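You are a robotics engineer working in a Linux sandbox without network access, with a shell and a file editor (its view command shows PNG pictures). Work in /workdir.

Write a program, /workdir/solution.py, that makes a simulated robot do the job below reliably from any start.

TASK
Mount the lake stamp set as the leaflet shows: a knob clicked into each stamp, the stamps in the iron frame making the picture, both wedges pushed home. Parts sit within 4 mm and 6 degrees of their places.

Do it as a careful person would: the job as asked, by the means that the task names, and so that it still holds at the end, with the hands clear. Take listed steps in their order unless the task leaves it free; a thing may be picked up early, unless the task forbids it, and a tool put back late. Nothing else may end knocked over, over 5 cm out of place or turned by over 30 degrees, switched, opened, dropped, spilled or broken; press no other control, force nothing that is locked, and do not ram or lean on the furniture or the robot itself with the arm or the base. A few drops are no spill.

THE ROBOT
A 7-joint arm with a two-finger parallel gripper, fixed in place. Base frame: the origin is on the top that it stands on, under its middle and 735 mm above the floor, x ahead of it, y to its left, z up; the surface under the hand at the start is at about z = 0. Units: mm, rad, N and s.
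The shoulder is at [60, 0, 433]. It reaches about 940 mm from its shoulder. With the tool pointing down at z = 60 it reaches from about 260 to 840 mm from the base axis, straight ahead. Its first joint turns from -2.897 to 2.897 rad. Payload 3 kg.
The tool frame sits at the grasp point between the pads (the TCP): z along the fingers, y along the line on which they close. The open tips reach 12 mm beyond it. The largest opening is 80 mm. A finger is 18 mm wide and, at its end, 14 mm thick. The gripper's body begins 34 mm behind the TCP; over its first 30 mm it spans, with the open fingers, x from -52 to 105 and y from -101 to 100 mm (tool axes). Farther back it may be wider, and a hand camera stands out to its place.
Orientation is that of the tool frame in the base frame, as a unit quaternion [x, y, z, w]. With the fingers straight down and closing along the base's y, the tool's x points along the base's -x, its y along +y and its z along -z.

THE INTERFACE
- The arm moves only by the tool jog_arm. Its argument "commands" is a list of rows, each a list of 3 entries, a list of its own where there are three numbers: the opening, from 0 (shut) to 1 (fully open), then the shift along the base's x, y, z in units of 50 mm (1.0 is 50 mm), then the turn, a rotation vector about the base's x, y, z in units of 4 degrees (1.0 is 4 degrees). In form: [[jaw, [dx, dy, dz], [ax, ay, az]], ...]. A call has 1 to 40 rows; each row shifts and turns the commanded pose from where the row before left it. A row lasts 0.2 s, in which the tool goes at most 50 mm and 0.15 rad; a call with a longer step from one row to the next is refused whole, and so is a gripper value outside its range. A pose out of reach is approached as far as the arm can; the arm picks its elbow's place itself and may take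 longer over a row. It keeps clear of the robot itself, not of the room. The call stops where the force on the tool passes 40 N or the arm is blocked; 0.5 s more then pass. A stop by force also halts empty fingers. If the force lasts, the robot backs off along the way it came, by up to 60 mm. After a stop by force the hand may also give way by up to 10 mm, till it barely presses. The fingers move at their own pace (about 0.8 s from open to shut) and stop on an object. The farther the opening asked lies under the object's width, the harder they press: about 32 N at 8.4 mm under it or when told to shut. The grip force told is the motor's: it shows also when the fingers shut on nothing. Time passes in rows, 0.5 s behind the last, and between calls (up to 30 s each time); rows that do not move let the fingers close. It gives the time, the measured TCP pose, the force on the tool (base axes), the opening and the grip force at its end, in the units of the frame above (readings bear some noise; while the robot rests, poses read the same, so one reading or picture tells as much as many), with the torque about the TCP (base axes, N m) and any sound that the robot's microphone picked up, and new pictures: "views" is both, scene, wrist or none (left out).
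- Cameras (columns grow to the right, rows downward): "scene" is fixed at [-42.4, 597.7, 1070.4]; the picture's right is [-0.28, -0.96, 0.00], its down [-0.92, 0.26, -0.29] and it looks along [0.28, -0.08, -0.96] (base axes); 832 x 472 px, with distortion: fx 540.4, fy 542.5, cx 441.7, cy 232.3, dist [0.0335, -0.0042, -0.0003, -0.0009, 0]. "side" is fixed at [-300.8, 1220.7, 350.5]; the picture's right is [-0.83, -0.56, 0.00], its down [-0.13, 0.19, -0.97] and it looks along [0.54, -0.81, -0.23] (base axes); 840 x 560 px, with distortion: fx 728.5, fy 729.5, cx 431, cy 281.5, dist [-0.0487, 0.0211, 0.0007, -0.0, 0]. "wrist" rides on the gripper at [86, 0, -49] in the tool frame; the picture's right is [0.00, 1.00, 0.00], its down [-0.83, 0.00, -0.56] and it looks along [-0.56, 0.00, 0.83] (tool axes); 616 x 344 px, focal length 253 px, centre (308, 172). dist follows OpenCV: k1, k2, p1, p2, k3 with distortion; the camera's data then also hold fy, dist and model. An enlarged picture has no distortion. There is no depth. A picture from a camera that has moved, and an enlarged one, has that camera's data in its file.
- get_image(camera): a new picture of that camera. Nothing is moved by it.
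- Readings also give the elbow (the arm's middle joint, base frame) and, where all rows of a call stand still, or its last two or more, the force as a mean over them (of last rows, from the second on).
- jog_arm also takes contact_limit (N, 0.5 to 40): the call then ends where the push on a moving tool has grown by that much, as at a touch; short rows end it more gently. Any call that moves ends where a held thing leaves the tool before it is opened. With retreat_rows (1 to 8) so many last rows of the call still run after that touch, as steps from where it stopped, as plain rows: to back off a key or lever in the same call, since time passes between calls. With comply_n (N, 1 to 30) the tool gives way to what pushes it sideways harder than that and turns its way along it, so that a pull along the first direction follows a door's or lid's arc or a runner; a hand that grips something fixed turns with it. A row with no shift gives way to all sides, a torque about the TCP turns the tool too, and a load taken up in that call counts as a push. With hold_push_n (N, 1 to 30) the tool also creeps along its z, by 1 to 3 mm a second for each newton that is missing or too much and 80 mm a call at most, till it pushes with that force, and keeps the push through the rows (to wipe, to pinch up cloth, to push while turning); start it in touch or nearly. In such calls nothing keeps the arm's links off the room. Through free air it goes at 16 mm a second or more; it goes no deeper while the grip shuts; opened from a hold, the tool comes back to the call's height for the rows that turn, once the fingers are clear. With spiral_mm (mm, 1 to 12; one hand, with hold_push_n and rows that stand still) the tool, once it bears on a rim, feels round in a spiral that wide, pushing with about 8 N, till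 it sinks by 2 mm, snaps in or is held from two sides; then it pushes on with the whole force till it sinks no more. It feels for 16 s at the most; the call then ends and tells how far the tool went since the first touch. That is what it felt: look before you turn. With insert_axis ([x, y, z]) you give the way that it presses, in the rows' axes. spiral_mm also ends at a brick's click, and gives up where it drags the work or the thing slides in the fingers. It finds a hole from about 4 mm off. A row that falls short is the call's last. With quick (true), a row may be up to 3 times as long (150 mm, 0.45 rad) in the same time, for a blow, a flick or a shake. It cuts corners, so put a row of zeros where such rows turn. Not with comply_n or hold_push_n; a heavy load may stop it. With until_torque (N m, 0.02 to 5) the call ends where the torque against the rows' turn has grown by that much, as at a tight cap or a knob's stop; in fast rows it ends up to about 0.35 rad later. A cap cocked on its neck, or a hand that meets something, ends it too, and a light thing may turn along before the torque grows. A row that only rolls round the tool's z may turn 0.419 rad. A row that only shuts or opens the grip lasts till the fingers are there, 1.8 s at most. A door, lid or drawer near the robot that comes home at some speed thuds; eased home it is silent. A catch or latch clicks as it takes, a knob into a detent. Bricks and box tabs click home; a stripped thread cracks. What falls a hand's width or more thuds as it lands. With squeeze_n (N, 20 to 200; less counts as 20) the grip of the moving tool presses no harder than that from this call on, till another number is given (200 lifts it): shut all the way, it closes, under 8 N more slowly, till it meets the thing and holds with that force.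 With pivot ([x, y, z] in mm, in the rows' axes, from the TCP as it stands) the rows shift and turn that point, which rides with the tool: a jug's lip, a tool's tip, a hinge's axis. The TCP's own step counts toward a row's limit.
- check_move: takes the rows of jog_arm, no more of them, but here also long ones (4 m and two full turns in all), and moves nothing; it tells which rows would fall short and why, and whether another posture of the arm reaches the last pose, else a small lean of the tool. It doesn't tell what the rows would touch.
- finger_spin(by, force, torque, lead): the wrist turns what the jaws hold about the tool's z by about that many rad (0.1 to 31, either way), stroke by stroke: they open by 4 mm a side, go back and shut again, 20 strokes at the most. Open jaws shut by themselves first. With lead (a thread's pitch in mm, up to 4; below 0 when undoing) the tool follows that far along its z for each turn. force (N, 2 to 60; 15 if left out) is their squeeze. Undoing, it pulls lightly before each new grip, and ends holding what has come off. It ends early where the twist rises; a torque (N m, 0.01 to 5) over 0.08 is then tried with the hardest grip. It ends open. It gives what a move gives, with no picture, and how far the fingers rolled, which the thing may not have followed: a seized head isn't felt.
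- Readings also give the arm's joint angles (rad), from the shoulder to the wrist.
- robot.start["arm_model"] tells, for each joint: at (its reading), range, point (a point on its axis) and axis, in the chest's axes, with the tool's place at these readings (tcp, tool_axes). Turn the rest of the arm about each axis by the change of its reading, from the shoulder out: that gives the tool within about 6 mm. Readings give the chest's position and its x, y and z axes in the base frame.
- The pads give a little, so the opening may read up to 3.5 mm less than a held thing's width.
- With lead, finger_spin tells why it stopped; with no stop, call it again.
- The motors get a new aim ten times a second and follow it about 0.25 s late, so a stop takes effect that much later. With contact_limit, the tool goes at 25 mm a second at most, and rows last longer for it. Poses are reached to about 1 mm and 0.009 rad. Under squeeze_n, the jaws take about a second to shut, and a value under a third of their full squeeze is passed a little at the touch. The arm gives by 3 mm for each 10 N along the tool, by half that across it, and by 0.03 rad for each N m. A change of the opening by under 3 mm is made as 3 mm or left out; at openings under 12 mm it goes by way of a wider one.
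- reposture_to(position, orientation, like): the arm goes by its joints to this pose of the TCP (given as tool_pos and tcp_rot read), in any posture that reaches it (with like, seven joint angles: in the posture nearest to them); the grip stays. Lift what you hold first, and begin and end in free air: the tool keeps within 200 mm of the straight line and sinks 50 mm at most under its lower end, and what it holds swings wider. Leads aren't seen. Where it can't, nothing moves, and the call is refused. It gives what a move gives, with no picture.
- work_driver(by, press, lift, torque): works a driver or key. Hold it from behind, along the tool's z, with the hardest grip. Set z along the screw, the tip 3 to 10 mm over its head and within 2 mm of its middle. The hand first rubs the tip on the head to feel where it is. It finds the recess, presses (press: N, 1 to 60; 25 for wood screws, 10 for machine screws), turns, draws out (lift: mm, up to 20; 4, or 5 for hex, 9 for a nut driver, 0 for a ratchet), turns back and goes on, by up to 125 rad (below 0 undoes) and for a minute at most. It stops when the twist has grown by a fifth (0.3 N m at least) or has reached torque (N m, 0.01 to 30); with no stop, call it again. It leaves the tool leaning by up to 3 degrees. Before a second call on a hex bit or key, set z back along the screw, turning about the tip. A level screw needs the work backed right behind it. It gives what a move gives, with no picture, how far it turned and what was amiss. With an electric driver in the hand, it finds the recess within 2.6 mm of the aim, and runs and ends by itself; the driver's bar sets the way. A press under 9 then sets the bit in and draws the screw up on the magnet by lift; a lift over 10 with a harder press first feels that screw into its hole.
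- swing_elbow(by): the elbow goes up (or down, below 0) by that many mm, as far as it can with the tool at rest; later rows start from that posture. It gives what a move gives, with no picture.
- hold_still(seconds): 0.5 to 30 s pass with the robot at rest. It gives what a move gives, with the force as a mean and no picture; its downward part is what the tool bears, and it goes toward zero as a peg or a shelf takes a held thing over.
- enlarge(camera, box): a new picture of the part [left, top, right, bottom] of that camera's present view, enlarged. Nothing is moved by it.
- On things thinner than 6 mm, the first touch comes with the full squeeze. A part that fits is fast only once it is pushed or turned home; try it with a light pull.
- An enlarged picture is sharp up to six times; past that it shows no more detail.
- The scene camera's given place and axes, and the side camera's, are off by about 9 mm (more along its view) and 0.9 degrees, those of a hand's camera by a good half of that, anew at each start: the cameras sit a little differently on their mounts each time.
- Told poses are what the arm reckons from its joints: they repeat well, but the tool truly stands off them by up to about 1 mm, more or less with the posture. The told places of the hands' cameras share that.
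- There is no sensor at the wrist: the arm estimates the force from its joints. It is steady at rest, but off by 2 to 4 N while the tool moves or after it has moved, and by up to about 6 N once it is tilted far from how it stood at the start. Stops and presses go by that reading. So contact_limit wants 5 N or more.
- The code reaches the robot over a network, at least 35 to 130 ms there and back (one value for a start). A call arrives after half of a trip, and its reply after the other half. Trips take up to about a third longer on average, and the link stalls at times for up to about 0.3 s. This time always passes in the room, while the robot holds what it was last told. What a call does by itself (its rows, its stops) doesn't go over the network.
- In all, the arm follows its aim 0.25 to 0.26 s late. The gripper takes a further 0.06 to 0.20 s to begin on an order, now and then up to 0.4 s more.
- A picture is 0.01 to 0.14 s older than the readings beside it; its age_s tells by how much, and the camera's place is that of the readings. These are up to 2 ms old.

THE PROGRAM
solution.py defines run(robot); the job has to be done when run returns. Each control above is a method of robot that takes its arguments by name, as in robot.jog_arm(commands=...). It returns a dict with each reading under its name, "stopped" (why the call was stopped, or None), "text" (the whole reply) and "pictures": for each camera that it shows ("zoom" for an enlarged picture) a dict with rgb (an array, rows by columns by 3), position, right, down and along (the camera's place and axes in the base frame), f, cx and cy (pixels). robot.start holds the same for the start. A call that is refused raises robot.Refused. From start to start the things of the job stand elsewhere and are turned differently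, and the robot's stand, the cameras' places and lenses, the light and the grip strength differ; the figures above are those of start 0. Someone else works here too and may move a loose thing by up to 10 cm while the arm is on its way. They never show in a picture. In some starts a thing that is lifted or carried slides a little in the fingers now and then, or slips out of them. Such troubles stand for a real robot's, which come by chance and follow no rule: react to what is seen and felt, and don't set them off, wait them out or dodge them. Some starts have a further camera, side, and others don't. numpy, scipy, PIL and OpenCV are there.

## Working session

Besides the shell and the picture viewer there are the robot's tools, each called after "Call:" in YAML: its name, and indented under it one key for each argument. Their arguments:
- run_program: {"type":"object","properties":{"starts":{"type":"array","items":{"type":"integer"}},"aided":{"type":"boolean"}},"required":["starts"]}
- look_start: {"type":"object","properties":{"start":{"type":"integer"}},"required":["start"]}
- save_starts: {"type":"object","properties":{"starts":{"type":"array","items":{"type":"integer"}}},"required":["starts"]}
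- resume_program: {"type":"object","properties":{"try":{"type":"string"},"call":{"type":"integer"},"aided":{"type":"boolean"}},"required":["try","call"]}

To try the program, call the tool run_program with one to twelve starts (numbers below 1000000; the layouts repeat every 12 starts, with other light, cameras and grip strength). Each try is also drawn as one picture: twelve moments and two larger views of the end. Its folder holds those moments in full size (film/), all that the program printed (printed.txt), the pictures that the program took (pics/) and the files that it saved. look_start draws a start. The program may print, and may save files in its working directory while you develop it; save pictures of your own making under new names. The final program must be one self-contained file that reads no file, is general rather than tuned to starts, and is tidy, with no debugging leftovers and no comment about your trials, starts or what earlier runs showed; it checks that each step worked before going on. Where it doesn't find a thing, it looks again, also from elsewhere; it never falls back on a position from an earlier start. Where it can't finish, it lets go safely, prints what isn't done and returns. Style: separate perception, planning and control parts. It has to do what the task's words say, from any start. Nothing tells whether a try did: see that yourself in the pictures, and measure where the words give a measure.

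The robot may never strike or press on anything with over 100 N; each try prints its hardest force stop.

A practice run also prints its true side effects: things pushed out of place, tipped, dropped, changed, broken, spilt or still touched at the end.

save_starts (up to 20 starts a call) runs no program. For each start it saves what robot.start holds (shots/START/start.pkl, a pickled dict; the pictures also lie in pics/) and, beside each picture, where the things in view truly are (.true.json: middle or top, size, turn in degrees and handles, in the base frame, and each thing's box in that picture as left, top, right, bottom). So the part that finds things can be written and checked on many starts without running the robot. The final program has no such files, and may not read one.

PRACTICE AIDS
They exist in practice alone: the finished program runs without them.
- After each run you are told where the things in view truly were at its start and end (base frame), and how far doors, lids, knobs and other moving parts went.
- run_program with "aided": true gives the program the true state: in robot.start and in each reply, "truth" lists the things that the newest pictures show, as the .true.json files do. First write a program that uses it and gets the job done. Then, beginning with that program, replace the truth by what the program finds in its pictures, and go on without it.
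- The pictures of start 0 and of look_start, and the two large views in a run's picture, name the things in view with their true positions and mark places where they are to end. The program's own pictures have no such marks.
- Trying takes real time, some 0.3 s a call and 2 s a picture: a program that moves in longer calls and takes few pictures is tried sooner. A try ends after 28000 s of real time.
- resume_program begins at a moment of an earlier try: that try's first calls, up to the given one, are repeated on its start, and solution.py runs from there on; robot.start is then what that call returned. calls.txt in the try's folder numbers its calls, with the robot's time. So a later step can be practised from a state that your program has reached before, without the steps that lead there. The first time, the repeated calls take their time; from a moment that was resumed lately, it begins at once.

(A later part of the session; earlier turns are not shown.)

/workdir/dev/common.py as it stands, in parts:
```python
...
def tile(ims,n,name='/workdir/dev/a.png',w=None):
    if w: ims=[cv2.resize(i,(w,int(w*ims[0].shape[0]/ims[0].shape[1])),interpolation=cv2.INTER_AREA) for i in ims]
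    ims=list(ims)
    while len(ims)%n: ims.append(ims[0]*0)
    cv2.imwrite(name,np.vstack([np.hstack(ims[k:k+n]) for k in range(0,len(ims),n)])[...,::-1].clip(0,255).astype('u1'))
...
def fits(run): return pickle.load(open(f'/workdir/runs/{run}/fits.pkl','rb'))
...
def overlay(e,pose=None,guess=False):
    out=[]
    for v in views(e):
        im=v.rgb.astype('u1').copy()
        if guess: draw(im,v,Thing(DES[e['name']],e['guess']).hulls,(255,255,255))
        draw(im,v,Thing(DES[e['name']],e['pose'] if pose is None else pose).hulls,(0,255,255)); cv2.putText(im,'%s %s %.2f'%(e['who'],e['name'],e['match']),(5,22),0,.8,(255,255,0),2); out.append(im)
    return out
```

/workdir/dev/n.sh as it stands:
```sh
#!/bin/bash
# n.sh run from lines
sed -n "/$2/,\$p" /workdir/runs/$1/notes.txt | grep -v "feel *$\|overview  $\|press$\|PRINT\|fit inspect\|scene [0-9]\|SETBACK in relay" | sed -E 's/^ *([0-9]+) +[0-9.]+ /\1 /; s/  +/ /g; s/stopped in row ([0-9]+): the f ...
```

Call:
run_program:
  starts: [0,2,4,5,6,7,8,9]
  aided: true

```text
start 0: the program ran to its end; ended at 2329 s after 1299 calls; force stops 0; side effects: none; picture: runs/025_start0/film.png
truly, at the start (base frame, mm): treetop stamp middle [364.0, 776.0, 15.0], turned 49.0 degrees; cloud stamp middle [166.0, 756.0, 16.0], turned -42.0 degrees; bird stamp middle [185.0, 150.0, 16.0], turned 180.0 degrees; trunk stamp middle [312.0, 258.0, 16.0], turned -32.0 degrees; hillside stamp middle [112.0, 424.0, 13.0], turned -103.0 degrees; peak stamp middle [264.0, 780.0, 14.0], turned -95.0 degrees; ripple stamp middle [270.0, 160.0, 16.0], turned 180.0 degrees; shore stamp middle [80.0, 325.0, 10.0], turned -97.0 degrees; bay stamp middle [274.0, 712.0, 16.0], turned -104.0 degrees; short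 wedge middle [433.0, 215.0, 39.0], turned -90.0 degrees; long wedge middle [183.0, 430.0, 39.0], turned -90.0 degrees; stamp knob middle [343.0, 605.0, 13.0], turned -81.0 degrees; stamp knob middle [411.0, 492.0, 13.0], turned 18.0 degrees; stamp knob middle [405.0, 645.0, 13.0], turned -1.0 degrees; stamp knob middle [446.0, 434.0, 13.0], turned -146.0 degrees; stamp knob middle [261.0, 646.0, 13.0], turned -157.0 degrees
truly, at the end (base frame, mm): treetop stamp middle [349.0, 484.0, 21.0], turned -90.0 degrees; cloud stamp middle [348.0, 431.0, 21.0], turned -90.0 degrees; bird stamp middle [349.0, 383.0, 21.0], turned -90.0 degrees; trunk stamp middle [308.0, 491.0, 21.0], turned -90.0 degrees; hillside stamp middle [308.0, 430.0, 21.0], turned -90.0 degrees; peak stamp middle [309.0, 375.0, 21.0], turned -90.0 degrees; ripple stamp middle [270.0, 494.0, 21.0], turned -90.0 degrees; shore stamp middle [270.0, 438.0, 21.0], turned -90.0 degrees; bay stamp middle [270.0, 381.0, 21.0], turned -90.0 degrees; short wedge middle [311.0, 352.0, 44.0], turned 0.0 degrees; long wedge middle [249.0, 431.0, 44.0], turned 89.0 degrees; stamp knob middle [349.0, 383.0, 42.0], turned 133.0 degrees; stamp knob middle [270.0, 494.0, 42.0], turned 33.0 degrees; stamp knob middle [270.0, 381.0, 42.0], turned -15.0 degrees; stamp knob middle [308.0, 491.0, 42.0], turned -165.0 degrees; stamp knob middle [348.0, 431.0, 42.0], turned 75.0 degrees
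696 shore stamp: the shore stamp is not where it was
968 short wedge: the short wedge has not gone into its gap
1022 short wedge: the short wedge has not gone into its gap
1063 short wedge: the short wedge has not gone into its gap
1152 long wedge: the long wedge has not gone into its gap
1206 long wedge: the long wedge has not gone into its gap
1299 The stamp set is mounted.

start 2: the program ran to its end; ended at 1762 s after 987 calls; force stops 0; side effects: none; picture: runs/025_start2/film.png
truly, at the start (base frame, mm): treetop stamp middle [333.0, 681.0, 15.0], turned 132.0 degrees; cloud stamp middle [244.0, 600.0, 16.0], turned 6.0 degrees; bird stamp middle [185.0, 50.0, 16.0], turned -180.0 degrees; trunk stamp middle [268.0, 145.0, 16.0], turned -126.0 degrees; hillside stamp middle [119.0, 484.0, 14.0], turned 52.0 degrees; peak stamp middle [339.0, 537.0, 16.0], turned 119.0 degrees; ripple stamp middle [270.0, 60.0, 16.0], turned -180.0 degrees; shore stamp middle [186.0, 200.0, 16.0], turned 174.0 degrees; bay stamp middle [261.0, 529.0, 16.0], turned 15.0 degrees; short wedge middle [433.0, 115.0, 39.0], turned -90.0 degrees; long wedge middle [183.0, 330.0, 39.0], turned -90.0 degrees; stamp knob middle [312.0, 612.0, 13.0], turned 45.0 degrees; stamp knob middle [456.0, 630.0, 13.0], turned 134.0 degrees; stamp knob middle [434.0, 302.0, 13.0], turned 45.0 degrees; stamp knob middle [455.0, 521.0, 13.0], turned 141.0 degrees; stamp knob middle [365.0, 603.0, 13.0], turned 136.0 degrees
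truly, at the end (base frame, mm): treetop stamp middle [348.0, 383.0, 21.0], turned -90.0 degrees; cloud stamp middle [349.0, 330.0, 21.0], turned -90.0 degrees; bird stamp middle [349.0, 282.0, 21.0], turned -90.0 degrees; trunk stamp middle [308.0, 390.0, 21.0], turned -89.0 degrees; hillside stamp middle [308.0, 329.0, 21.0], turned -90.0 degrees; peak stamp middle [308.0, 273.0, 21.0], turned -90.0 degrees; ripple stamp middle [269.0, 392.0, 21.0], turned -90.0 degrees; shore stamp middle [270.0, 337.0, 21.0], turned -90.0 degrees; bay stamp middle [269.0, 278.0, 21.0], turned -90.0 degrees; short wedge middle [310.0, 250.0, 44.0], turned 0.0 degrees; long wedge middle [249.0, 331.0, 44.0], turned -90.0 degrees; stamp knob middle [349.0, 330.0, 42.0], turned -74.0 degrees; stamp knob middle [270.0, 337.0, 42.0], turned -135.0 degrees; stamp knob middle [308.0, 390.0, 42.0], turned 154.0 degrees; stamp knob middle [269.0, 392.0, 42.0], turned -118.0 degrees; stamp knob middle [349.0, 282.0, 42.0], turned 103.0 degrees
242 bird stamp: the arm finds no way there
987 The stamp set is mounted.

start 4: the program ran to its end; ended at 2155 s after 1206 calls; force stops 0; side effects: set ripple is still touched; picture: runs/025_start4/film.png
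truly, at the start (base frame, mm): treetop stamp middle [215.0, 755.0, 16.0], turned -90.0 degrees; cloud stamp middle [69.0, 761.0, 13.0], turned 123.0 degrees; bird stamp middle [152.0, 279.0, 16.0], turned -16.0 degrees; trunk stamp middle [389.0, 147.0, 16.0], turned -103.0 degrees; hillside stamp middle [155.0, 634.0, 16.0], turned -86.0 degrees; peak stamp middle [300.0, 691.0, 16.0], turned 12.0 degrees; ripple stamp middle [220.0, 210.0, 16.0], turned -180.0 degrees; shore stamp middle [71.0, 298.0, 14.0], turned -54.0 degrees; bay stamp middle [275.0, 791.0, 16.0], turned -71.0 degrees; short wedge middle [383.0, 265.0, 39.0], turned -90.0 degrees; long wedge middle [133.0, 480.0, 39.0], turned -90.0 degrees; stamp knob middle [236.0, 692.0, 13.0], turned -100.0 degrees; stamp knob middle [261.0, 597.0, 13.0], turned 18.0 degrees; stamp knob middle [346.0, 752.0, 13.0], turned -85.0 degrees; stamp knob middle [365.0, 532.0, 13.0], turned -68.0 degrees; stamp knob middle [351.0, 708.0, 13.0], turned -49.0 degrees
truly, at the end (base frame, mm): treetop stamp middle [46.0, 486.0, 10.0], turned -147.0 degrees; cloud stamp middle [297.0, 480.0, 21.0], turned -90.0 degrees; bird stamp middle [297.0, 433.0, 21.0], turned -90.0 degrees; trunk stamp middle [242.0, 541.0, 21.0], turned -90.0 degrees; hillside stamp middle [256.0, 480.0, 21.0], turned -90.0 degrees; peak stamp middle [255.0, 426.0, 21.0], turned -89.0 degrees; ripple stamp middle [218.0, 542.0, 83.0], turned -90.0 degrees; shore stamp middle [71.0, 298.0, 14.0], turned -54.0 degrees; bay stamp middle [275.0, 791.0, 16.0], turned -71.0 degrees; short wedge middle [384.0, 265.0, 39.0], turned -90.0 degrees; long wedge middle [133.0, 480.0, 39.0], turned -90.0 degrees; stamp knob middle [297.0, 433.0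, 42.0], turned 89.0 degrees; stamp knob middle [46.0, 486.0, 31.0], turned 108.0 degrees; stamp knob middle [346.0, 753.0, 14.0], turned -86.0 degrees; stamp knob middle [242.0, 541.0, 42.0], turned -121.0 degrees; stamp knob middle [351.0, 708.0, 14.0], turned -50.0 degrees
506 trunk knob: the part has slipped out of the fingers
608 hillside knob: the part has slipped out of the fingers
773 ripple stamp: the ripple stamp has met something in the frame
809 ripple stamp: the ripple stamp has met something in the frame
833 ripple stamp: the ripple stamp is not where it was
870 ripple stamp: the part has slipped out of the fingers
892 ripple stamp: the ripple stamp has met something in the frame
927 ripple stamp: the ripple stamp has met something in the frame
962 ripple stamp: the ripple stamp has met something in the frame
997 ripple stamp: the ripple stamp has met something in the frame
1000 ripple stamp: the part has slipped out of the fingers
1024 ripple stamp: the hand cannot get at the knob
1070 ripple stamp: the ripple stamp has met something in the frame
1104 ripple stamp: the ripple stamp has met something in the frame
1138 ripple stamp: the ripple stamp has met something in the frame
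1172 ripple stamp: the ripple stamp has met something in the frame
1206 ripple stamp: the ripple stamp has met something in the frame

start 5: the program ran to its end; ended at 2069 s after 1103 calls; force stops 0; side effects: none; picture: runs/025_start5/film.png
truly, at the start (base frame, mm): treetop stamp middle [686.0, 311.0, 16.0], turned -135.0 degrees; cloud stamp middle [736.0, 486.0, 10.0], turned 138.0 degrees; bird stamp middle [345.0, -10.0, 16.0], turned -163.0 degrees; trunk stamp middle [369.0, -267.0, 13.0], turned -44.0 degrees; hillside stamp middle [574.0, 262.0, 16.0], turned -128.0 degrees; peak stamp middle [697.0, 138.0, 16.0], turned 121.0 degrees; ripple stamp middle [304.0, -78.0, 16.0], turned 135.0 degrees; shore stamp middle [291.0, 87.0, 16.0], turned -31.0 degrees; bay stamp middle [775.0, 288.0, 16.0], turned -172.0 degrees; short wedge middle [458.0, -154.0, 39.0], turned -135.0 degrees; long wedge middle [433.0, 175.0, 39.0], turned -135.0 degrees; stamp knob middle [650.0, 177.0, 13.0], turned -96.0 degrees; stamp knob middle [723.0, 76.0, 13.0], turned 90.0 degrees; stamp knob middle [614.0, 33.0, 13.0], turned -155.0 degrees; stamp knob middle [640.0, 76.0, 13.0], turned -164.0 degrees; stamp knob middle [560.0, -40.0, 13.0], turned 74.0 degrees
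truly, at the end (base frame, mm): treetop stamp middle [587.0, 93.0, 21.0], turned -135.0 degrees; cloud stamp middle [550.0, 56.0, 21.0], turned -135.0 degrees; bird stamp middle [517.0, 22.0, 21.0], turned -135.0 degrees; trunk stamp middle [564.0, 127.0, 21.0], turned -135.0 degrees; hillside stamp middle [521.0, 84.0, 21.0], turned -135.0 degrees; peak stamp middle [483.0, 46.0, 21.0], turned -135.0 degrees; ripple stamp middle [540.0, 158.0, 21.0], turned -135.0 degrees; shore stamp middle [500.0, 118.0, 21.0], turned -135.0 degrees; bay stamp middle [459.0, 76.0, 21.0], turned -135.0 degrees; short wedge middle [468.0, 27.0, 44.0], turned -45.0 degrees; long wedge middle [482.0, 128.0, 44.0], turned -135.0 degrees; stamp knob middle [550.0, 56.0, 42.0], turned 118.0 degrees; stamp knob middle [500.0, 118.0, 42.0], turned 1.0 degrees; stamp knob middle [587.0, 93.0, 42.0], turned 72.0 degrees; stamp knob middle [517.0, 22.0, 42.0], turned 152.0 degrees; stamp knob middle [540.0, 158.0, 42.0], turned 134.0 degrees
336 treetop knob: the arm has stopped 7 mm short
361 putting back: the knob has missed its hole
518 bird knob: the knob has not clicked into the bird stamp
1103 The stamp set is mounted.

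start 6: the program ran to its end; ended at 2057 s after 1142 calls; force stops 0; side effects: none; picture: runs/025_start6/film.png
truly, at the start (base frame, mm): treetop stamp middle [743.0, 341.0, 16.0], turned -134.0 degrees; cloud stamp middle [586.0, 356.0, 16.0], turned -64.0 degrees; bird stamp middle [237.0, -25.0, 16.0], turned 135.0 degrees; trunk stamp middle [413.0, -35.0, 16.0], turned 45.0 degrees; hillside stamp middle [349.0, 233.0, 10.0], turned -62.0 degrees; peak stamp middle [778.0, 286.0, 16.0], turned 125.0 degrees; ripple stamp middle [304.0, -78.0, 16.0], turned 135.0 degrees; shore stamp middle [296.0, 57.0, 16.0], turned 172.0 degrees; bay stamp middle [660.0, 184.0, 16.0], turned 151.0 degrees; short wedge middle [458.0, -154.0, 39.0], turned -135.0 degrees; long wedge middle [433.0, 175.0, 39.0], turned -135.0 degrees; stamp knob middle [644.0, 265.0, 13.0], turned 151.0 degrees; stamp knob middle [728.0, 232.0, 13.0], turned -141.0 degrees; stamp knob middle [628.0, 60.0, 13.0], turned 164.0 degrees; stamp knob middle [520.0, -56.0, 13.0], turned -5.0 degrees; stamp knob middle [606.0, -19.0, 13.0], turned -66.0 degrees
truly, at the end (base frame, mm): treetop stamp middle [589.0, 94.0, 21.0], turned -135.0 degrees; cloud stamp middle [551.0, 57.0, 21.0], turned -136.0 degrees; bird stamp middle [516.0, 24.0, 21.0], turned -136.0 degrees; trunk stamp middle [566.0, 129.0, 21.0], turned -135.0 degrees; hillside stamp middle [521.0, 85.0, 21.0], turned -136.0 degrees; peak stamp middle [481.0, 48.0, 21.0], turned -135.0 degrees; ripple stamp middle [540.0, 158.0, 21.0], turned -135.0 degrees; shore stamp middle [500.0, 119.0, 21.0], turned -135.0 degrees; bay stamp middle [459.0, 80.0, 21.0], turned -136.0 degrees; short wedge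 middle [467.0, 28.0, 44.0], turned -45.0 degrees; long wedge middle [481.0, 130.0, 44.0], turned -135.0 degrees; stamp knob middle [589.0, 94.0, 42.0], turned -71.0 degrees; stamp knob middle [481.0, 48.0, 42.0], turned 134.0 degrees; stamp knob middle [551.0, 57.0, 42.0], turned -106.0 degrees; stamp knob middle [521.0, 85.0, 42.0], turned -120.0 degrees; stamp knob middle [459.0, 80.0, 42.0], turned 178.0 degrees
316 cloud knob: the part has slipped out of the fingers
434 bird knob: the part has slipped out of the fingers
483 trunk stamp: the fingers have missed the trunk stamp
824 shore knob: the part has slipped out of the fingers
1070 long wedge: the long wedge has not gone into its gap
1142 The stamp set is mounted.

start 7: the program ran to its end; ended at 1543 s after 852 calls; force stops 0; side effects: none; picture: runs/025_start7/film.png
truly, at the start (base frame, mm): treetop stamp middle [265.0, 705.0, 16.0], turned -90.0 degrees; cloud stamp middle [24.0, 724.0, 10.0], turned -156.0 degrees; bird stamp middle [185.0, 150.0, 16.0], turned -180.0 degrees; trunk stamp middle [296.0, 290.0, 16.0], turned -170.0 degrees; hillside stamp middle [52.0, 535.0, 10.0], turned -139.0 degrees; peak stamp middle [336.0, 679.0, 16.0], turned -109.0 degrees; ripple stamp middle [270.0, 160.0, 16.0], turned -180.0 degrees; shore stamp middle [161.0, 294.0, 16.0], turned 29.0 degrees; bay stamp middle [434.0, 499.0, 16.0], turned -97.0 degrees; short wedge middle [433.0, 215.0, 39.0], turned -90.0 degrees; long wedge middle [183.0, 430.0, 39.0], turned -90.0 degrees; stamp knob middle [267.0, 596.0, 13.0], turned -83.0 degrees; stamp knob middle [400.0, 582.0, 13.0], turned -80.0 degrees; stamp knob middle [398.0, 549.0, 14.0], turned 8.0 degrees; stamp knob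 middle [308.0, 574.0, 13.0], turned -107.0 degrees; stamp knob middle [343.0, 777.0, 11.0], turned 128.0 degrees
truly, at the end (base frame, mm): treetop stamp middle [348.0, 482.0, 21.0], turned -90.0 degrees; cloud stamp middle [349.0, 429.0, 21.0], turned -90.0 degrees; bird stamp middle [349.0, 381.0, 21.0], turned -90.0 degrees; trunk stamp middle [307.0, 490.0, 21.0], turned -90.0 degrees; hillside stamp middle [305.0, 427.0, 21.0], turned -90.0 degrees; peak stamp middle [306.0, 371.0, 21.0], turned -90.0 degrees; ripple stamp middle [267.0, 493.0, 21.0], turned -90.0 degrees; shore stamp middle [266.0, 436.0, 21.0], turned -90.0 degrees; bay stamp middle [262.0, 377.0, 21.0], turned -90.0 degrees; short wedge middle [433.0, 215.0, 39.0], turned -90.0 degrees; long wedge middle [183.0, 430.0, 39.0], turned -90.0 degrees; stamp knob middle [349.0, 429.0, 42.0], turned 179.0 degrees; stamp knob middle [400.0, 582.0, 13.0], turned -75.0 degrees; stamp knob middle [398.0, 551.0, 13.0], turned 66.0 degrees; stamp knob middle [348.0, 482.0, 42.0], turned 15.0 degrees; stamp knob middle [349.0, 381.0, 42.0], turned 95.0 degrees
395 trunk stamp: the fingers have met something at the trunk stamp
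800 bay stamp: the hand cannot get at the bay stamp
813 bay stamp: the hand cannot get at the bay stamp
826 bay stamp: the hand cannot get at the bay stamp
839 bay stamp: the hand cannot get at the bay stamp
852 bay stamp: the hand cannot get at the bay stamp

start 8: the program ran to its end; ended at 2071 s after 1107 calls; force stops 0; side effects: none; picture: runs/025_start8/film.png
truly, at the start (base frame, mm): treetop stamp middle [646.0, 253.0, 16.0], turned -18.0 degrees; cloud stamp middle [533.0, 432.0, 10.0], turned -24.0 degrees; bird stamp middle [237.0, -25.0, 16.0], turned 135.0 degrees; trunk stamp middle [375.0, -7.0, 16.0], turned -127.0 degrees; hillside stamp middle [346.0, 267.0, 10.0], turned 176.0 degrees; peak stamp middle [808.0, 275.0, 16.0], turned 38.0 degrees; ripple stamp middle [198.0, 85.0, 10.0], turned -129.0 degrees; shore stamp middle [334.0, 63.0, 16.0], turned -86.0 degrees; bay stamp middle [740.0, 259.0, 16.0], turned -124.0 degrees; short wedge middle [458.0, -154.0, 39.0], turned -135.0 degrees; long wedge middle [433.0, 175.0, 39.0], turned -135.0 degrees; stamp knob middle [705.0, 177.0, 13.0], turned 71.0 degrees; stamp knob middle [662.0, 166.0, 13.0], turned 9.0 degrees; stamp knob middle [534.0, -39.0, 13.0], turned -39.0 degrees; stamp knob middle [580.0, 203.0, 13.0], turned -56.0 degrees; stamp knob middle [850.0, 112.0, 8.0], turned 132.0 degrees
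truly, at the end (base frame, mm): treetop stamp middle [589.0, 95.0, 21.0], turned -135.0 degrees; cloud stamp middle [551.0, 57.0, 21.0], turned -135.0 degrees; bird stamp middle [517.0, 23.0, 21.0], turned -135.0 degrees; trunk stamp middle [565.0, 127.0, 21.0], turned -135.0 degrees; hillside stamp middle [522.0, 85.0, 21.0], turned -135.0 degrees; peak stamp middle [484.0, 46.0, 21.0], turned -135.0 degrees; ripple stamp middle [541.0, 157.0, 21.0], turned -135.0 degrees; shore stamp middle [500.0, 117.0, 21.0], turned -135.0 degrees; bay stamp middle [460.0, 76.0, 21.0], turned -135.0 degrees; short wedge middle [468.0, 28.0, 44.0], turned -46.0 degrees; long wedge middle [481.0, 129.0, 44.0], turned -135.0 degrees; stamp knob middle [551.0, 57.0, 42.0], turned -46.0 degrees; stamp knob middle [517.0, 23.0, 42.0], turned -105.0 degrees; stamp knob middle [500.0, 117.0, 42.0], turned 15.0 degrees; stamp knob middle [589.0, 95.0, 42.0], turned -125.0 degrees; stamp knob middle [460.0, 76.0, 42.0], turned -5.0 degrees
299 treetop knob: the part has slipped out of the fingers
676 ripple stamp: the fingers have met something behind the ripple stamp
1107 The stamp set is mounted.

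start 9: the program ran to its end; ended at 1762 s after 954 calls; force stops 0; side effects: none; picture: runs/025_start9/film.png
truly, at the start (base frame, mm): treetop stamp middle [215.0, 705.0, 16.0], turned -90.0 degrees; cloud stamp middle [98.0, 735.0, 16.0], turned 87.0 degrees; bird stamp middle [116.0, 232.0, 16.0], turned 4.0 degrees; trunk stamp middle [220.0, 260.0, 16.0], turned -82.0 degrees; hillside stamp middle [38.0, 507.0, 10.0], turned -32.0 degrees; peak stamp middle [331.0, 702.0, 16.0], turned -175.0 degrees; ripple stamp middle [220.0, 160.0, 16.0], turned -180.0 degrees; shore stamp middle [77.0, 323.0, 14.0], turned -74.0 degrees; bay stamp middle [298.0, 611.0, 16.0], turned -38.0 degrees; short wedge middle [383.0, 215.0, 39.0], turned -90.0 degrees; long wedge middle [133.0, 430.0, 39.0], turned -90.0 degrees; stamp knob middle [218.0, 558.0, 13.0], turned -114.0 degrees; stamp knob middle [317.0, 789.0, 8.0], turned 85.0 degrees; stamp knob middle [352.0, 386.0, 13.0], turned -110.0 degrees; stamp knob middle [375.0, 504.0, 13.0], turned -5.0 degrees; stamp knob middle [423.0, 668.0, 11.0], turned -32.0 degrees
truly, at the end (base frame, mm): treetop stamp middle [299.0, 483.0, 21.0], turned -90.0 degrees; cloud stamp middle [299.0, 428.0, 21.0], turned -90.0 degrees; bird stamp middle [299.0, 381.0, 21.0], turned -90.0 degrees; trunk stamp middle [259.0, 490.0, 21.0], turned -90.0 degrees; hillside stamp middle [259.0, 428.0, 21.0], turned -90.0 degrees; peak stamp middle [258.0, 373.0, 21.0], turned -90.0 degrees; ripple stamp middle [221.0, 493.0, 21.0], turned -90.0 degrees; shore stamp middle [220.0, 436.0, 21.0], turned -90.0 degrees; bay stamp middle [220.0, 378.0, 21.0], turned -90.0 degrees; short wedge middle [260.0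, 350.0, 44.0], turned -180.0 degrees; long wedge middle [200.0, 430.0, 44.0], turned -90.0 degrees; stamp knob middle [259.0, 490.0, 42.0], turned -90.0 degrees; stamp knob middle [220.0, 378.0, 42.0], turned 95.0 degrees; stamp knob middle [299.0, 428.0, 42.0], turned -148.0 degrees; stamp knob middle [220.0, 436.0, 42.0], turned 46.0 degrees; stamp knob middle [258.0, 373.0, 42.0], turned 122.0 degrees
954 The stamp set is mounted.
```

```bash
cd /workdir; tail -qn1 runs/025_*/notes.txt | cut -c1-200; sed -n 60,72p /tmp/mon.txt; dev/n.sh 025_start0 "===== short wedge" 200 | grep -v "fit check\|accept\|^[0-9]* hold\|final" | cut -c1-110 | head -70
```

```text
1299 2329.0 wall 2170 cpu 155 {'w_get_image': 16, 'w_jog_arm': 1723, 'w_check_move': 75, 'w_enlarge': 170}
 987 1761.7 wall 1623 cpu 122 {'w_get_image': 14, 'w_jog_arm': 1259, 'w_check_move': 71, 'w_enlarge': 125, 'w_swing_elbow': 1, 'w_reposture_to': 3}
1206 2154.8 wall 1955 cpu 171 {'w_get_image': 16, 'w_jog_arm': 1484, 'w_check_move': 87, 'w_enlarge': 167}
1103 2069.2 wall 1949 cpu 165 {'w_get_image': 15, 'w_jog_arm': 1521, 'w_check_move': 74, 'w_enlarge': 140}
1142 2056.7 wall 1884 cpu 175 {'w_get_image': 20, 'w_jog_arm': 1436, 'w_check_move': 72, 'w_enlarge': 157}
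 852 1543.2 wall 1444 cpu 133 {'w_get_image': 16, 'w_jog_arm': 1056, 'w_check_move': 71, 'w_enlarge': 133}
1107 2070.8 wall 2013 cpu 304 {'w_get_image': 19, 'w_jog_arm': 1447, 'w_check_move': 73, 'w_enlarge': 137}
 954 1761.7 wall 1637 cpu 174 {'w_get_image': 14, 'w_jog_arm': 1241, 'w_check_move': 56, 'w_enlarge': 122}
00:51:56
Mem:            3984        1407        2352          13         460        2577
USER       PID %CPU %MEM    VSZ   RSS TTY      STAT START   TIME COMMAND
00:52:57
Mem:            3984        1386        2392          13         442        2598
USER       PID %CPU %MEM    VSZ   RSS TTY      STAT START   TIME COMMAND
951 ===== short wedge
951 grip short cost 0.8 open 42.0 tilt 1
957 feel -> 0.5 f [ 1.2 -0.2 -0.9] w 41.9
959 set_wedge 
964 feel -> 0.3 f [ 0.1 -0.1 -0.1] w 27.6
965 feel -> 0.7 f [ 0.2 0.1 -1.2] w 27.6
967 ! jog_arm touch9 f [0.9, 1.2, 0.4] w 27.6 at [78.8 4.5 82.1]
967 feel -> 12.8 f [0.9 1.2 0.4] w 27.6
968 SETBACK in set_wedge the short wedge has not gone into its gap
968 ===== short wedge
969 ===== putting back
969 stand
974 ! jog_arm touch7 f [0.6, 0.7, 0.3] w 27.6 at [215.4 128.3 75. ]
974 feel -> 10.7 f [0.6 0.7 0.3] w 27.6
977 ! jog_arm touch7 f [1.3, 0.1, 0.0] w 27.6 at [214.8 130.3 75. ]
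977 feel -> 10.7 f [1.3 0.1 0. ] w 27.6
980 ! jog_arm touch6 f [0.9, -0.6, 1.4] w 27.6 at [215.1 126.6 75.2]
980 feel -> 10.9 f [ 0.9 -0.6 1.4] w 27.6
983 ! jog_arm touch5 f [0.3, 0.2, -0.3] w 27.6 at [213.9 128.6 75.5]
983 feel -> 11.2 f [ 0.3 0.2 -0.3] w 27.6
986 ! jog_arm touch7 f [0.1, -0.1, -0.2] w 27.6 at [216.7 129.1 75.1]
986 feel -> 10.8 f [ 0.1 -0.1 -0.2] w 27.6
989 feel -> 1.1 f [-0.2 -0.2 -0.6] w 27.6
1004 follow (array([-0.1, 1. , 0. ]), np.float64(-0.12))
1004 grip short cost 0.8 open 42.0 tilt 1
1010 feel -> 0.8 f [ 0. -0.3 -0.2] w 41.6
1012 set_wedge 
1018 feel -> 1.3 f [ 0.7 -0.5 -0.6] w 27.6
1019 feel -> 0.9 f [ 0.2 -0.6 -2.3] w 27.6
1021 ! jog_arm touch7 f [0.5, 0.5, 1.7] w 27.6 at [79. 4.6 84.2]
1021 feel -> 15.9 f [0.5 0.5 1.7] w 27.6
1022 SETBACK in set_wedge the short wedge has not gone into its gap
1022 ===== short wedge
1023 ===== putting back
1023 stand
1028 ! jog_arm touch5 f [1.2, 0.7, -0.4] w 27.6 at [214.7 129.3 73.9]
1028 feel -> 11.5 f [ 1.2 0.7 -0.4] w 27.6
1031 feel -> 0.5 f [ 2.7 -0.3 -0.5] w 27.6
1046 follow (array([0., 1., 0.]), np.float64(-0.07))
1046 grip short cost 0.8 open 42.0 tilt 0
1052 feel -> 1.1 f [ 0.2 -0.5 -0.7] w 42.0
1054 set_wedge 
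1059 feel -> 0.8 f [-0.2 -0.2 -1.9] w 27.6
1060 feel -> 0.6 f [-0.4 0.5 -2. ] w 27.6
1062 ! jog_arm touch8 f [-0.8, 0.0, 0.5] w 27.6 at [79.1 5. 81.5]
1062 feel -> 12.7 f [-0.8 0. 0.5] w 27.6
1063 SETBACK in set_wedge the short wedge has not gone into its gap
1063 ===== short wedge
1064 ===== putting back
1064 stand
1069 ! jog_arm touch5 f [0.5, 0.1, 0.6] w 27.6 at [215.6 129.2 74.6]
1069 feel -> 10.8 f [0.5 0.1 0.6] w 27.6
1072 ! jog_arm touch6 f [0.8, 0.9, 0.3] w 27.6 at [215.1 130.6 74.5]
1072 feel -> 10.6 f [0.8 0.9 0.3] w 27.6
1075 ! jog_arm touch6 f [0.3, 0.6, -0.6] w 27.6 at [215.2 126.7 74.6]
1075 feel -> 10.7 f [ 0.3 0.6 -0.6] w 27.6
1078 ! jog_arm touch5 f [-0.2, -0.1, -0.7] w 27.6 at [213.2 128.8 74.7]
1078 feel -> 10.9 f [-0.2 -0.1 -0.7] w 27.6
1081 ! jog_arm touch6 f [0.8, -0.2, 0.2] w 27.6 at [217.1 128.5 74.7]
1081 feel -> 10.8 f [ 0.8 -0.2 0.2] w 27.6
1084 feel -> 0.8 f [ 1.8 0.4 -1.1] w 27.6
1099 follow (array([-0.2, 1. , 0. ]), np.float64(-0.06))
1099 grip short cost 2.3 open 42.0 tilt 13
1105 feel -> 0.6 f [-0.2 -0.4 -0.9] w 41.5
1107 set_wedge 
1113 feel -> 0.6 f [ 0.5 -0.2 -0.9] w 27.6
1114 feel -> 0.9 f [ 1.3 -1.2 -1.1] w 27.6
1116 feel -> 0.6 f [-0.1 0.5 -0.8] w 27.6
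1126 press -> False z 67.0 f [ 1. -0.5 -1. ]
1134 ===== long wedge
```

```bash
cd /workdir; dev/n.sh 025_start7 "===== bay stamp" 30 | cut -c1-150; echo; dev/n.sh 025_start4 "===== trunk stamp" 400 | grep -v "fit check knob\|^[0-9]* hold\|feel ->\|accept True knob" | cut -c1-150 | head -75
```

```text
758 ===== bay stamp
758 relay bay
758 grip bay cost 8.1 open 61.0 tilt 1
762 fit check bay m0.94 at [-70.1 129.6 16. ] tilt 2.4 moved [ 0.2 -0.2 -0. ] 1.4 err [0.9 0.5 0.5] tt 0 #80
764 feel -> 0.7 f [ 0. 0.5 -0.4] w 60.9
765 hold w 46.5 of 47.0
766 lay_down
770 ! jog_arm stopped in row 13: the force on the tool changed b f [-1.2, 1.7, 2.2] w 46.5 at [-174.5 -119.9 33.1]
770 feel -> 0.5 f [-1.2 1.7 2.2] w 46.5
778 accept True bay m0.93 at [-174.3 -119.7 15.6] tilt 5 err [0.8 1.2 0.1] tt 0
778 ===== bay stamp
778 grip bay cost 0.8 open 61.0 tilt 5
782 fit check bay m0.81 at [-174.5 -119.8 15.6] tilt 5.5 moved [-0.1 0.2 -0. ] 0.5 err [0.7 1.4 0.1] tt 0 #82
784 feel -> 0.5 f [-1.5 -0.1 1.8] w 60.6
785 hold w 46.8 of 47.0
786 set_stamp 
789 fit check_held bay m0.39 at [ 51.9 -39.6 86.2] tilt 0.6 moved [-0.2 0.1 0.2] 0.9 err [ 1.5 -0.1 -0.3] tt 5 SLIDE [0.2 1.7 0.5] #83
791 feel -> 0.7 f [-0.9 0.6 0. ] w 46.8
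800 accept True bay m0.80 at [ 52.5 -41.5 20.2] tilt 8 err [ 1.6 0.3 -0.4] tt 0
800 ===== bay stamp
800 relay bay
800 ===== bay stamp
806 accept True bay m0.91 at [ 52.5 -42.4 20.8] tilt 3 err [0.7 0.3 0.3] tt 0
813 follow (array([-0.4, 0.2, 0. ]), np.float64(0.09))
813 relay bay
813 ===== bay stamp
819 accept True bay m0.96 at [ 52.5 -42.7 21. ] tilt 2 err [0.3 0.3 0.4] tt 0
826 follow (array([-0.6, 0.2, 0. ]), np.float64(0.11))
826 relay bay
826 ===== bay stamp

395 ===== trunk stamp
395 grip trunk cost 1.5 open 63.0 tilt 0
399 fit check trunk m0.98 at [333.2 134.6 15.5] tilt 0.3 moved [-0.1 -0.1 0. ] 0.0 err [0.6 0.3 0.3] tt 0 #40
403 set_stamp 
406 fit check_held trunk m0.89 at [-59.7 1.2 82. ] tilt 0.1 moved [-0.1 0.1 -0. ] 0.4 err [0.2 0.2 0.8] tt 0 SLIDE [-0.2 0.3 -0.8] #41
417 accept True trunk m0.99 at [-58.9 2.8 20.1] tilt 1 err [ 0.9 0.4 -0.1] tt 0
417 ===== hillside stamp
417 grip hillside cost 0.8 open 80.0 tilt 0
421 fit check hillside m0.95 at [-154.1 -100. 15.7] tilt 0.5 moved [-0.1 -0. -0. ] 0.1 err [0. 0.6 0.4] tt 0 #43
425 set_stamp 
428 fit check_held hillside m0.80 at [ 2.7 0.8 85.7] tilt 0.9 moved [-0.1 0. 0.2] 0.5 err [-0.2 0.8 0.5] tt 1 SLIDE [-0.8 -0.1 -0.3] #44
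439 accept True hillside m0.95 at [ 2. 1.4 20.9] tilt 1 err [0.4 0.5 0.6] tt 0
439 ===== peak stamp
439 grip peak cost 0.8 open 47.0 tilt 1
443 fit check peak m0.85 at [-210.9 45.6 15.9] tilt 1.0 moved [ 0.2 -0. -0. ] 0.1 err [0.6 0.5 0.7] tt 0 #46
447 set_stamp 
450 fit check_held peak m0.65 at [56.5 0.6 86. ] tilt 0.6 moved [-0.2 -0. -0.3] 0.8 err [ 0.6 0. -0.2] tt 1 SLIDE [-0.1 0.7 -0.1] #47
461 accept True peak m0.94 at [56.8 1. 20.2] tilt 0 err [-0. 0.7 -0. ] tt 0
461 ===== trunk knob
461 relay knob
461 grip knob cost 2.2 open 31.0 tilt 15
469 lay_down
474 ! jog_arm stopped in row 13: the force on the tool changed b f [-2.4, 0.2, 0.5] w 15.6 at [-174.3 -132.3 20.2]
482 ===== trunk knob
482 grip knob cost 0.9 open 31.0 tilt 50
490 stand
496 grip knob cost 0.8 open 31.0 tilt 0
504 click_knob trunk
506 ! jog_arm stopped in row 14: the held thing left the tool; t f [-0.9, 0.6, 1.6] w 0.0 at [-115. 27.8 106.3]
506 SETBACK in click_knob the part has slipped out of the fingers
506 ===== trunk knob
507 search
524 follow (array([0.1, 0.5, 0. ]), np.float64(0.01))
524 relay knob
524 grip knob cost 1.6 open 31.0 tilt 0
532 lay_down
544 ===== trunk knob
544 grip knob cost 1.0 open 31.0 tilt 50
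552 stand
558 grip knob cost 0.8 open 31.0 tilt 0
566 click_knob trunk
569 fit check trunk m0.99 at [-58.8 2.7 20.1] tilt 0.7 moved [-0.1 -0.1 0. ] 0.0 err [ 0.7 0.3 -0.1] tt 0 #58
574 ! jog_arm None heard snap f [-1.4, -8.7, 18.7] w 15.6 at [-60. 3.1 58.7]
575 press -> True z 58.7 f [-0.9 -2.6 8.9]
577 ===== hillside knob
577 relay knob
577 grip knob cost 3.8 open 33.9 tilt 0
586 lay_down
598 ===== hillside knob
598 grip knob cost 1.0 open 31.0 tilt 50
606 stand
608 ! jog_arm stopped in row 18: the held thing left the tool; t f [-0.7, -0.6, 1.6] w 0.0 at [-210.8 46.3 95.5]
608 SETBACK in stand the part has slipped out of the fingers
608 ===== hillside knob
609 search
626 follow (array([-0. , 0.2, 0. ]), np.float64(-0.09))
626 relay knob
626 grip knob cost 1.6 open 31.0 tilt 0
634 lay_down
646 ===== hillside knob
646 grip knob cost 1.0 open 31.0 tilt 50
654 stand
660 grip knob cost 0.8 open 31.0 tilt 0
668 click_knob hillside
671 fit check hillside m0.95 at [ 2.1 1.5 20.9] tilt 0.7 moved [ 0. -0.1 0. ] 0.1 err [0.5 0.4 0.6] tt 0 #67
679 ! jog_arm None heard snap f [1.4, -0.4, 10.8] w 15.8 at [ 1.4 1.6 53.8]
680 press -> True z 53.4 f [ 0.8 -0.5 3.7]
682 ===== peak knob
682 relay knob
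682 grip knob cost 6.8 open 23.9 tilt 12
690 lay_down
694 ! jog_arm stopped in row 12: the force on the tool changed b f [-0.2, 0.1, 1.5] w 15.8 at [-172.2 -135. 25.2]
702 ===== peak knob
702 grip knob cost 1.2 open 31.0 tilt 30
710 stand
```

```bash
cd /workdir; dev/n.sh 025_start4 "^ 7[23][0-9] .*===== ripple stamp\|^ 7[0-9][0-9] .*click_knob peak" 400 | grep -v "fit check knob\|^[0-9]* hold\|accept True knob" | cut -c1-150 | head -48; grep "final" runs/025_start7/notes.txt; cat runs/025_start4/printed.txt | head -0; ls runs/025_start4/film | head -20
```

```text
724 click_knob peak
727 fit check peak m0.95 at [56.7 1.4 20.2] tilt 0.4 moved [0.4 0.1 0. ] 0.0 err [ 0.4 -0.2 -0. ] tt 0 #72
729 feel -> 2.0 f [-0.1 0.2 4.1] w 16.1
736 ! jog_arm None heard snap f [-0.3, -3.4, 14.1] w 15.8 at [55.1 1.9 53.3]
737 press -> True z 53.5 f [-0.1 -0.3 3.7]
739 ===== ripple stamp
739 relay ripple
739 grip ripple cost 5.7 open 45.0 tilt 12
743 fit check ripple m0.95 at [270. -33.8 15.6] tilt 0.5 moved [ 1. -0.1 -0. ] 0.2 err [1.1 0.5 0.3] tt 0 #73
745 feel -> 0.8 f [-0.6 0.8 1. ] w 44.9
747 lay_down
751 feel -> 0.6 f [-1.4 -0.8 0.4] w 30.7
759 accept True ripple m0.94 at [173.3 -45.2 15.4] tilt 2 err [-0.2 1.2 0.1] tt 0
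759 ===== ripple stamp
759 grip ripple cost 2.0 open 57.0 tilt 2
763 fit check ripple m0.94 at [173.5 -44.9 15.4] tilt 2.0 moved [ 0.3 -0.3 -0. ] 0.5 err [0.1 1. 0.1] tt 0 #75
765 feel -> 1.1 f [-0.3 0.1 1.5] w 56.9
767 set_stamp 
770 fit check_held ripple m0.88 at [-62.5 -35.9 82.1] tilt 2.5 moved [ 0.6 -0.1 0.3] 2.4 err [ 1.1 -0. 0.8] tt 2 SLIDE [ 0.1 -0.5 -0.6] #76
772 ! jog_arm touch8 f [0.2, 0.6, 0.2] w 42.7 at [-59.9 -46.2 52.9]
772 feel -> 12.4 f [0.2 0.6 0.2] w 42.7
773 SETBACK in set_stamp the ripple stamp has met something in the frame
773 ===== ripple stamp
774 lay_down
778 ! jog_arm stopped in row 13: the force on the tool changed b f [-0.3, -0.7, 0.9] w 42.7 at [-177.5 -113.3 29.5]
778 feel -> 0.7 f [-0.3 -0.7 0.9] w 42.7
786 accept True ripple m0.96 at [-174. -119.2 15.4] tilt 1 err [0.8 0.5 0.2] tt 0
793 follow (array([-0.2, 0.5, 0. ]), np.float64(-0.01))
793 grip ripple cost 0.8 open 57.0 tilt 1
798 fit check ripple m0.96 at [-174. -119.4 15.4] tilt 0.6 moved [-0.2 -0. 0. ] 0.2 err [0.6 0.5 0.2] tt 0 #78
800 feel -> 0.6 f [-1.3 -0.4 1.1] w 56.6
802 set_stamp 
806 fit check_held ripple m0.78 at [-62.3 -36.4 81. ] tilt 0.5 moved [ 0.1 -0. 0.4] 0.2 err [0.6 0.8 0.7] tt 1 SLIDE [-0.8 0.6 -0.3] #79
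808 ! jog_arm touch8 f [-0.6, -1.1, 1.4] w 43.0 at [-60.7 -38.3 54.1]
808 feel -> 13.3 f [-0.6 -1.1 1.4] w 43.0
809 SETBACK in set_stamp the ripple stamp has met something in the frame
809 ===== ripple stamp
810 lay_down
814 feel -> 0.7 f [-1. -1.1 0.2] w 43.0
822 accept True ripple m0.95 at [-173.8 -119.9 15.9] tilt 1 err [1.1 0.3 0.7] tt 0
829 follow (array([-0.2, 0.6, 0. ]), np.float64(-0.0))
829 grip ripple cost 1.5 open 57.0 tilt 1
833 fit check ripple m0.09 at [-172.6 -119.5 15.9] tilt 1.2 moved [ 0.5 -1.2 -0. ] 1.2 err [-62.5 38.1 0.7] tt 0 #81
833 SETBACK in grip the ripple stamp is not where it was
833 ===== ripple stamp
839 accept False ripple m-0.04 at [-174.7 -119.7 15.8] tilt 1 err [-62.7 40.2 0.5] tt 0
839 search
849 accept True ripple m0.91 at [-135.8 -57. 15.1] tilt 5 err [-0. 1.3 -0.1] tt 0
 852 1543.2 final treetop [ 0.6 -1.2  0.2] [0.3 0.3 0.2]
 852 1543.2 final cloud [ 0.6  0.6 -0.1] [ 0.2  0.9 -0.2]
 852 1543.2 final bird [-0.1  0.7 -0.5] [-0.5 -0.4 -0.1]
 852 1543.2 final trunk [ 0.2 -0.7  0.1] [ 0.1  0.3 -0.3]
 852 1543.2 final hillside [ 1.4 -2.5 -0. ] [0.2 0.  0.2]
 852 1543.2 final peak [ 1.6 -0.4 -0.2] [-0.3  0.4  0.1]
 852 1543.2 final ripple [-0.5 -0.5 -0.1] [ 1.2  0.2 -0.3]
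 852 1543.2 final shore [ 0.3 -1.5 -0.2] [ 1.3 -0.   0.2]
00_0s.png
01_53s.png
02_109s.png
03_188s.png
04_307s.png
05_486s.png
06_783s.png
07_967s.png
08_1196s.png
09_1473s.png
10_1825s.png
11_2155s.png
```

```bash
cd /workdir/dev; sed -n '/^ 566 /,/^ 577 /p;/^ 668 /,/^ 682 /p' ../runs/025_start4/notes.txt | grep -v "fit\|feel$\|press$" | cut -c1-150; cat > t.py <<'E'
from common import *
F=fits('025_start4')
ims=[]
for k in (58,67,72,76): ims+=overlay(F[k])
tile(ims,2)
E
python3 t.py
```

```text
 566  999.5 click_knob trunk
 569 1003.4 feel  
 571 1009.0    feel -> 4.0 f [-1.3 -2.8  8.7] w 15.6
 574 1011.9   ! jog_arm None heard snap f [-1.4, -8.7, 18.7] w 15.6 at [-60.    3.1  58.7]
 575 1012.9    press -> True z 58.7 f [-0.9 -2.6  8.9]
 577 1016.5 ===== hillside knob
 668 1203.5 click_knob hillside
 671 1207.4 feel  
 673 1212.9    feel -> 1.1 f [1.2 0.2 3.4] w 15.8
 679 1218.7   ! jog_arm None heard snap f [1.4, -0.4, 10.8] w 15.8 at [ 1.4  1.6 53.8]
 680 1219.7    press -> True z 53.4 f [ 0.8 -0.5  3.7]
 682 1222.5 ===== peak knob
```

View /workdir/dev/a.png

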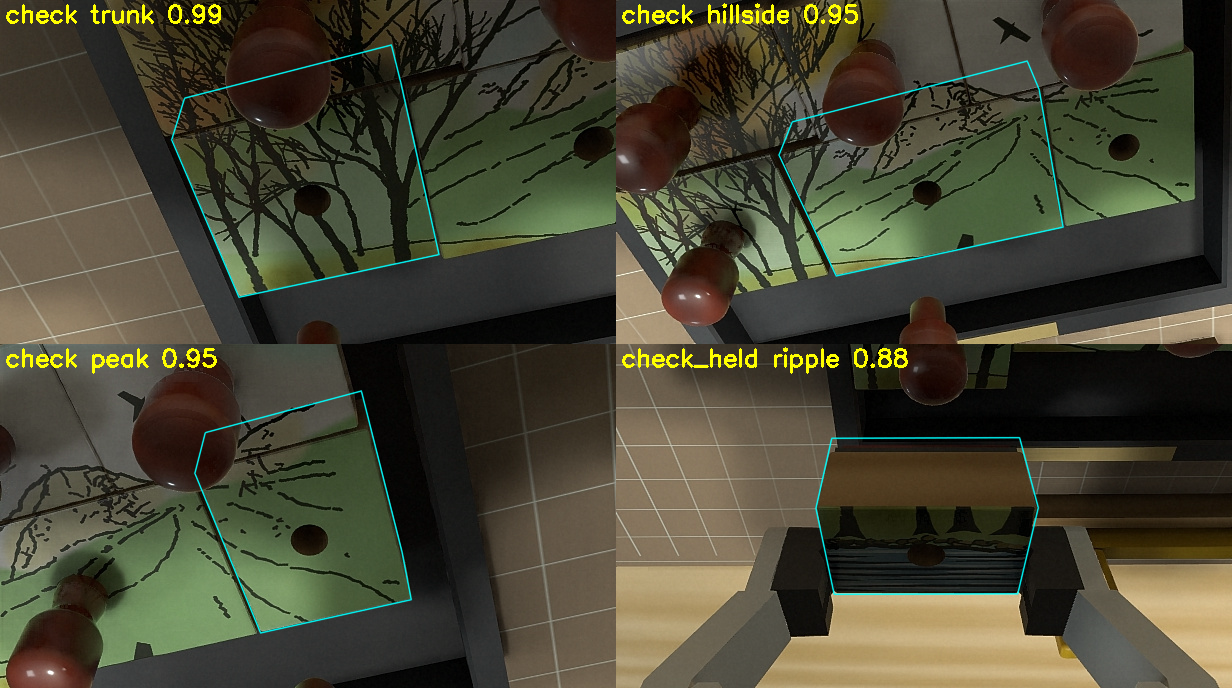

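```bash
cd /workdir; dev/n.sh 025_start5 "^ 32[0-9] .*grip knob" 12 | cut -c1-150; echo; dev/n.sh 025_start5 "^ 50[0-9] .*click_knob\|^ 49[0-9] .*click_knob" 14 | cut -c1-150; echo; dev/n.sh 025_start4 "^1000 " 26| cut -c1-150; echo;  dev/n.sh 025_start6 "^ 47[0-9] .*===== trunk" 9 | cut -c1-150; dev/n.sh 025_start7 "^ 38[0-9] .*===== trunk" 9 | cut -c1-150; for s in 0 2 5 6 8 9; do grep -h "press ->" runs/025_start$s/notes.txt | awk '{printf "%s:%s ",$5,$7}'; echo; done
```

```text
502 click_knob bird
505 fit check bird m0.94 at [50.5 43.5 19.8] tilt 1.6 moved [-1.8 -1. -0. ] 0.3 err [-0.3 1. -0.4] tt 0 #47
507 feel -> 2.8 f [-1.9 -2.5 2.2] w 16.1
517 press -> False z 53.4 f [-3.7 -2.5 6.4]
518 SETBACK in click_knob the knob has not clicked into the bird stamp
518 ===== bird knob
519 ===== putting back
519 stand
523 ! jog_arm touch8 f [2.4, -2.5, -1.7] w 16.1 at [155.3 59.5 49.9]
523 feel -> 5.9 f [ 2.4 -2.5 -1.7] w 16.1
526 feel -> 0.5 f [ 1.9 -0.5 -2.8] w 16.1
534 accept True knob m0.84 at [154.2 60.7 26.6] tilt 2 err [ 0.5 0.6 -1.6] tt 0
541 follow (array([ 0.1, -0.1, 0. ]), np.float64(0.05))
541 grip knob cost 0.8 open 31.0 tilt 2

1000 ! jog_arm stopped in row 22: the held thing left the tool; t f [0.1, -1.4, 0.1] w 17.8 at [-131.2 -97.5 88.1]
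1000 SETBACK in lay_down the part has slipped out of the fingers
1000 ===== ripple stamp
1001 search
1011 accept True ripple m0.97 at [-122.2 -96.4 15.1] tilt 0 err [ 0.7 0.8 -0.1] tt 0
1017 accept True knob m0.85 at [-62.9 25. 44.1] tilt 16 err [-4. -1.6 -6.1] tt 24
1024 follow (array([-0.5, 0.3, 0. ]), np.float64(0.05))
1024 relay knob
1024 ===== ripple stamp
1030 accept True knob m0.85 at [-63. 29.4 49.7] tilt 17 err [ 0.4 -1.5 -0.6] tt 24
1037 follow (array([-0.7, 0.4, 0. ]), np.float64(0.07))
1037 relay knob
1037 grip knob cost 2.8 open 27.0 tilt 17
1043 feel -> 1.1 f [-0.8 0.7 1.4] w 27.4
1044 hold w 15.8 of 17.0
1045 lay_down
1049 ! jog_arm touch4 f [1.4, -0.9, 0.6] w 15.8 at [ -41.4 -226.8 49.5]
1049 feel -> 24.9 f [ 1.4 -0.9 0.6] w 15.8
1057 accept False knob m0.58 at [ -6.7 -208.3 42.6] tilt 175 err [ 0.7 1.2 12.4] tt 0
1057 ===== ripple stamp
1057 grip ripple cost 1.8 open 57.0 tilt 0
1061 fit check ripple m0.97 at [-121.9 -96.5 15.1] tilt 0.4 moved [-0.1 -0.3 0. ] 0.2 err [ 0.5 0.4 -0.1] tt 0 #101
1063 feel -> 0.7 f [-2. 0.6 0.8] w 56.9
1064 hold w 42.7 of 43.0
1065 set_stamp 
1068 fit check_held ripple m0.92 at [-62.9 -36.1 86.2] tilt 0.0 moved [-0. -0. 0.] 0.0 err [-0.1 0.4 -0.1] tt 0 SLIDE [0.4 0.1 0.1] #102

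474 ===== trunk stamp
474 grip trunk cost 2.0 open 63.0 tilt 0
478 fit check trunk m0.98 at [162.6 13. 15.3] tilt 0.2 moved [ 0.2 -0. 0. ] 0.0 err [-0.1 -0.6 0.1] tt 0 #48
480 feel -> 0.8 f [-0.4 -0.5 1.5] w 63.1
483 SETBACK in grip the fingers have missed the trunk stamp
483 ===== trunk stamp
489 accept False trunk m-0.04 at [162.7 12.7 15.5] tilt 1 err [ 52.7 -36.4 0.3] tt 0
489 search
499 accept True trunk m0.99 at [174.8 -50.7 15.3] tilt 0 err [-0.6 0. 0.1] tt 0
388 ===== trunk stamp
388 grip trunk cost 0.8 open 63.0 tilt 0
392 fit check trunk m0.82 at [139.8 -8.5 15.5] tilt 0.0 moved [ 0.1 -0.1 0. ] 0.0 err [ 0.4 -0.1 -0.1] tt 0 #40
394 ! jog_arm touch9 f [-0.2, -0.1, 0.7] w 63.0 at [139.4 -6.7 37.6]
394 feel -> 8.4 f [-0.2 -0.1 0.7] w 63.0
395 SETBACK in grip the fingers have met something at the trunk stamp
395 ===== trunk stamp
401 accept False trunk m-0.05 at [139.1 -8.5 15.7] tilt 1 err [51.4 42.5 0.2] tt 0
401 search
True:57.1 True:57.4 True:57.1 True:57.7 True:57.0 True:57.0 True:56.2 True:56.5 True:57.0 False:67.0 False:67.3 False:67.6 
True:58.2 True:57.6 True:57.6 True:58.8 True:58.5 True:57.8 True:57.8 True:57.6 True:58.7 False:66.5 False:65.2 
True:53.8 True:56.8 False:53.4 True:54.1 True:53.3 True:53.5 True:56.9 True:57.3 True:54.8 True:53.5 False:61.9 False:62.6 
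True:57.4 True:57.5 True:56.4 True:57.2 True:59.1 True:57.8 True:58.0 True:58.0 True:57.9 False:66.3 False:66.4 False:66.6 False:67.1 
True:57.9 True:57.9 True:58.0 True:58.4 True:57.8 True:59.5 True:58.3 True:58.6 True:59.2 False:67.7 False:67.0 False:68.2 
True:57.5 True:58.4 True:57.6 True:57.9 True:57.3 True:58.0 True:57.9 True:58.4 True:57.2 False:67.0 False:65.0 
```

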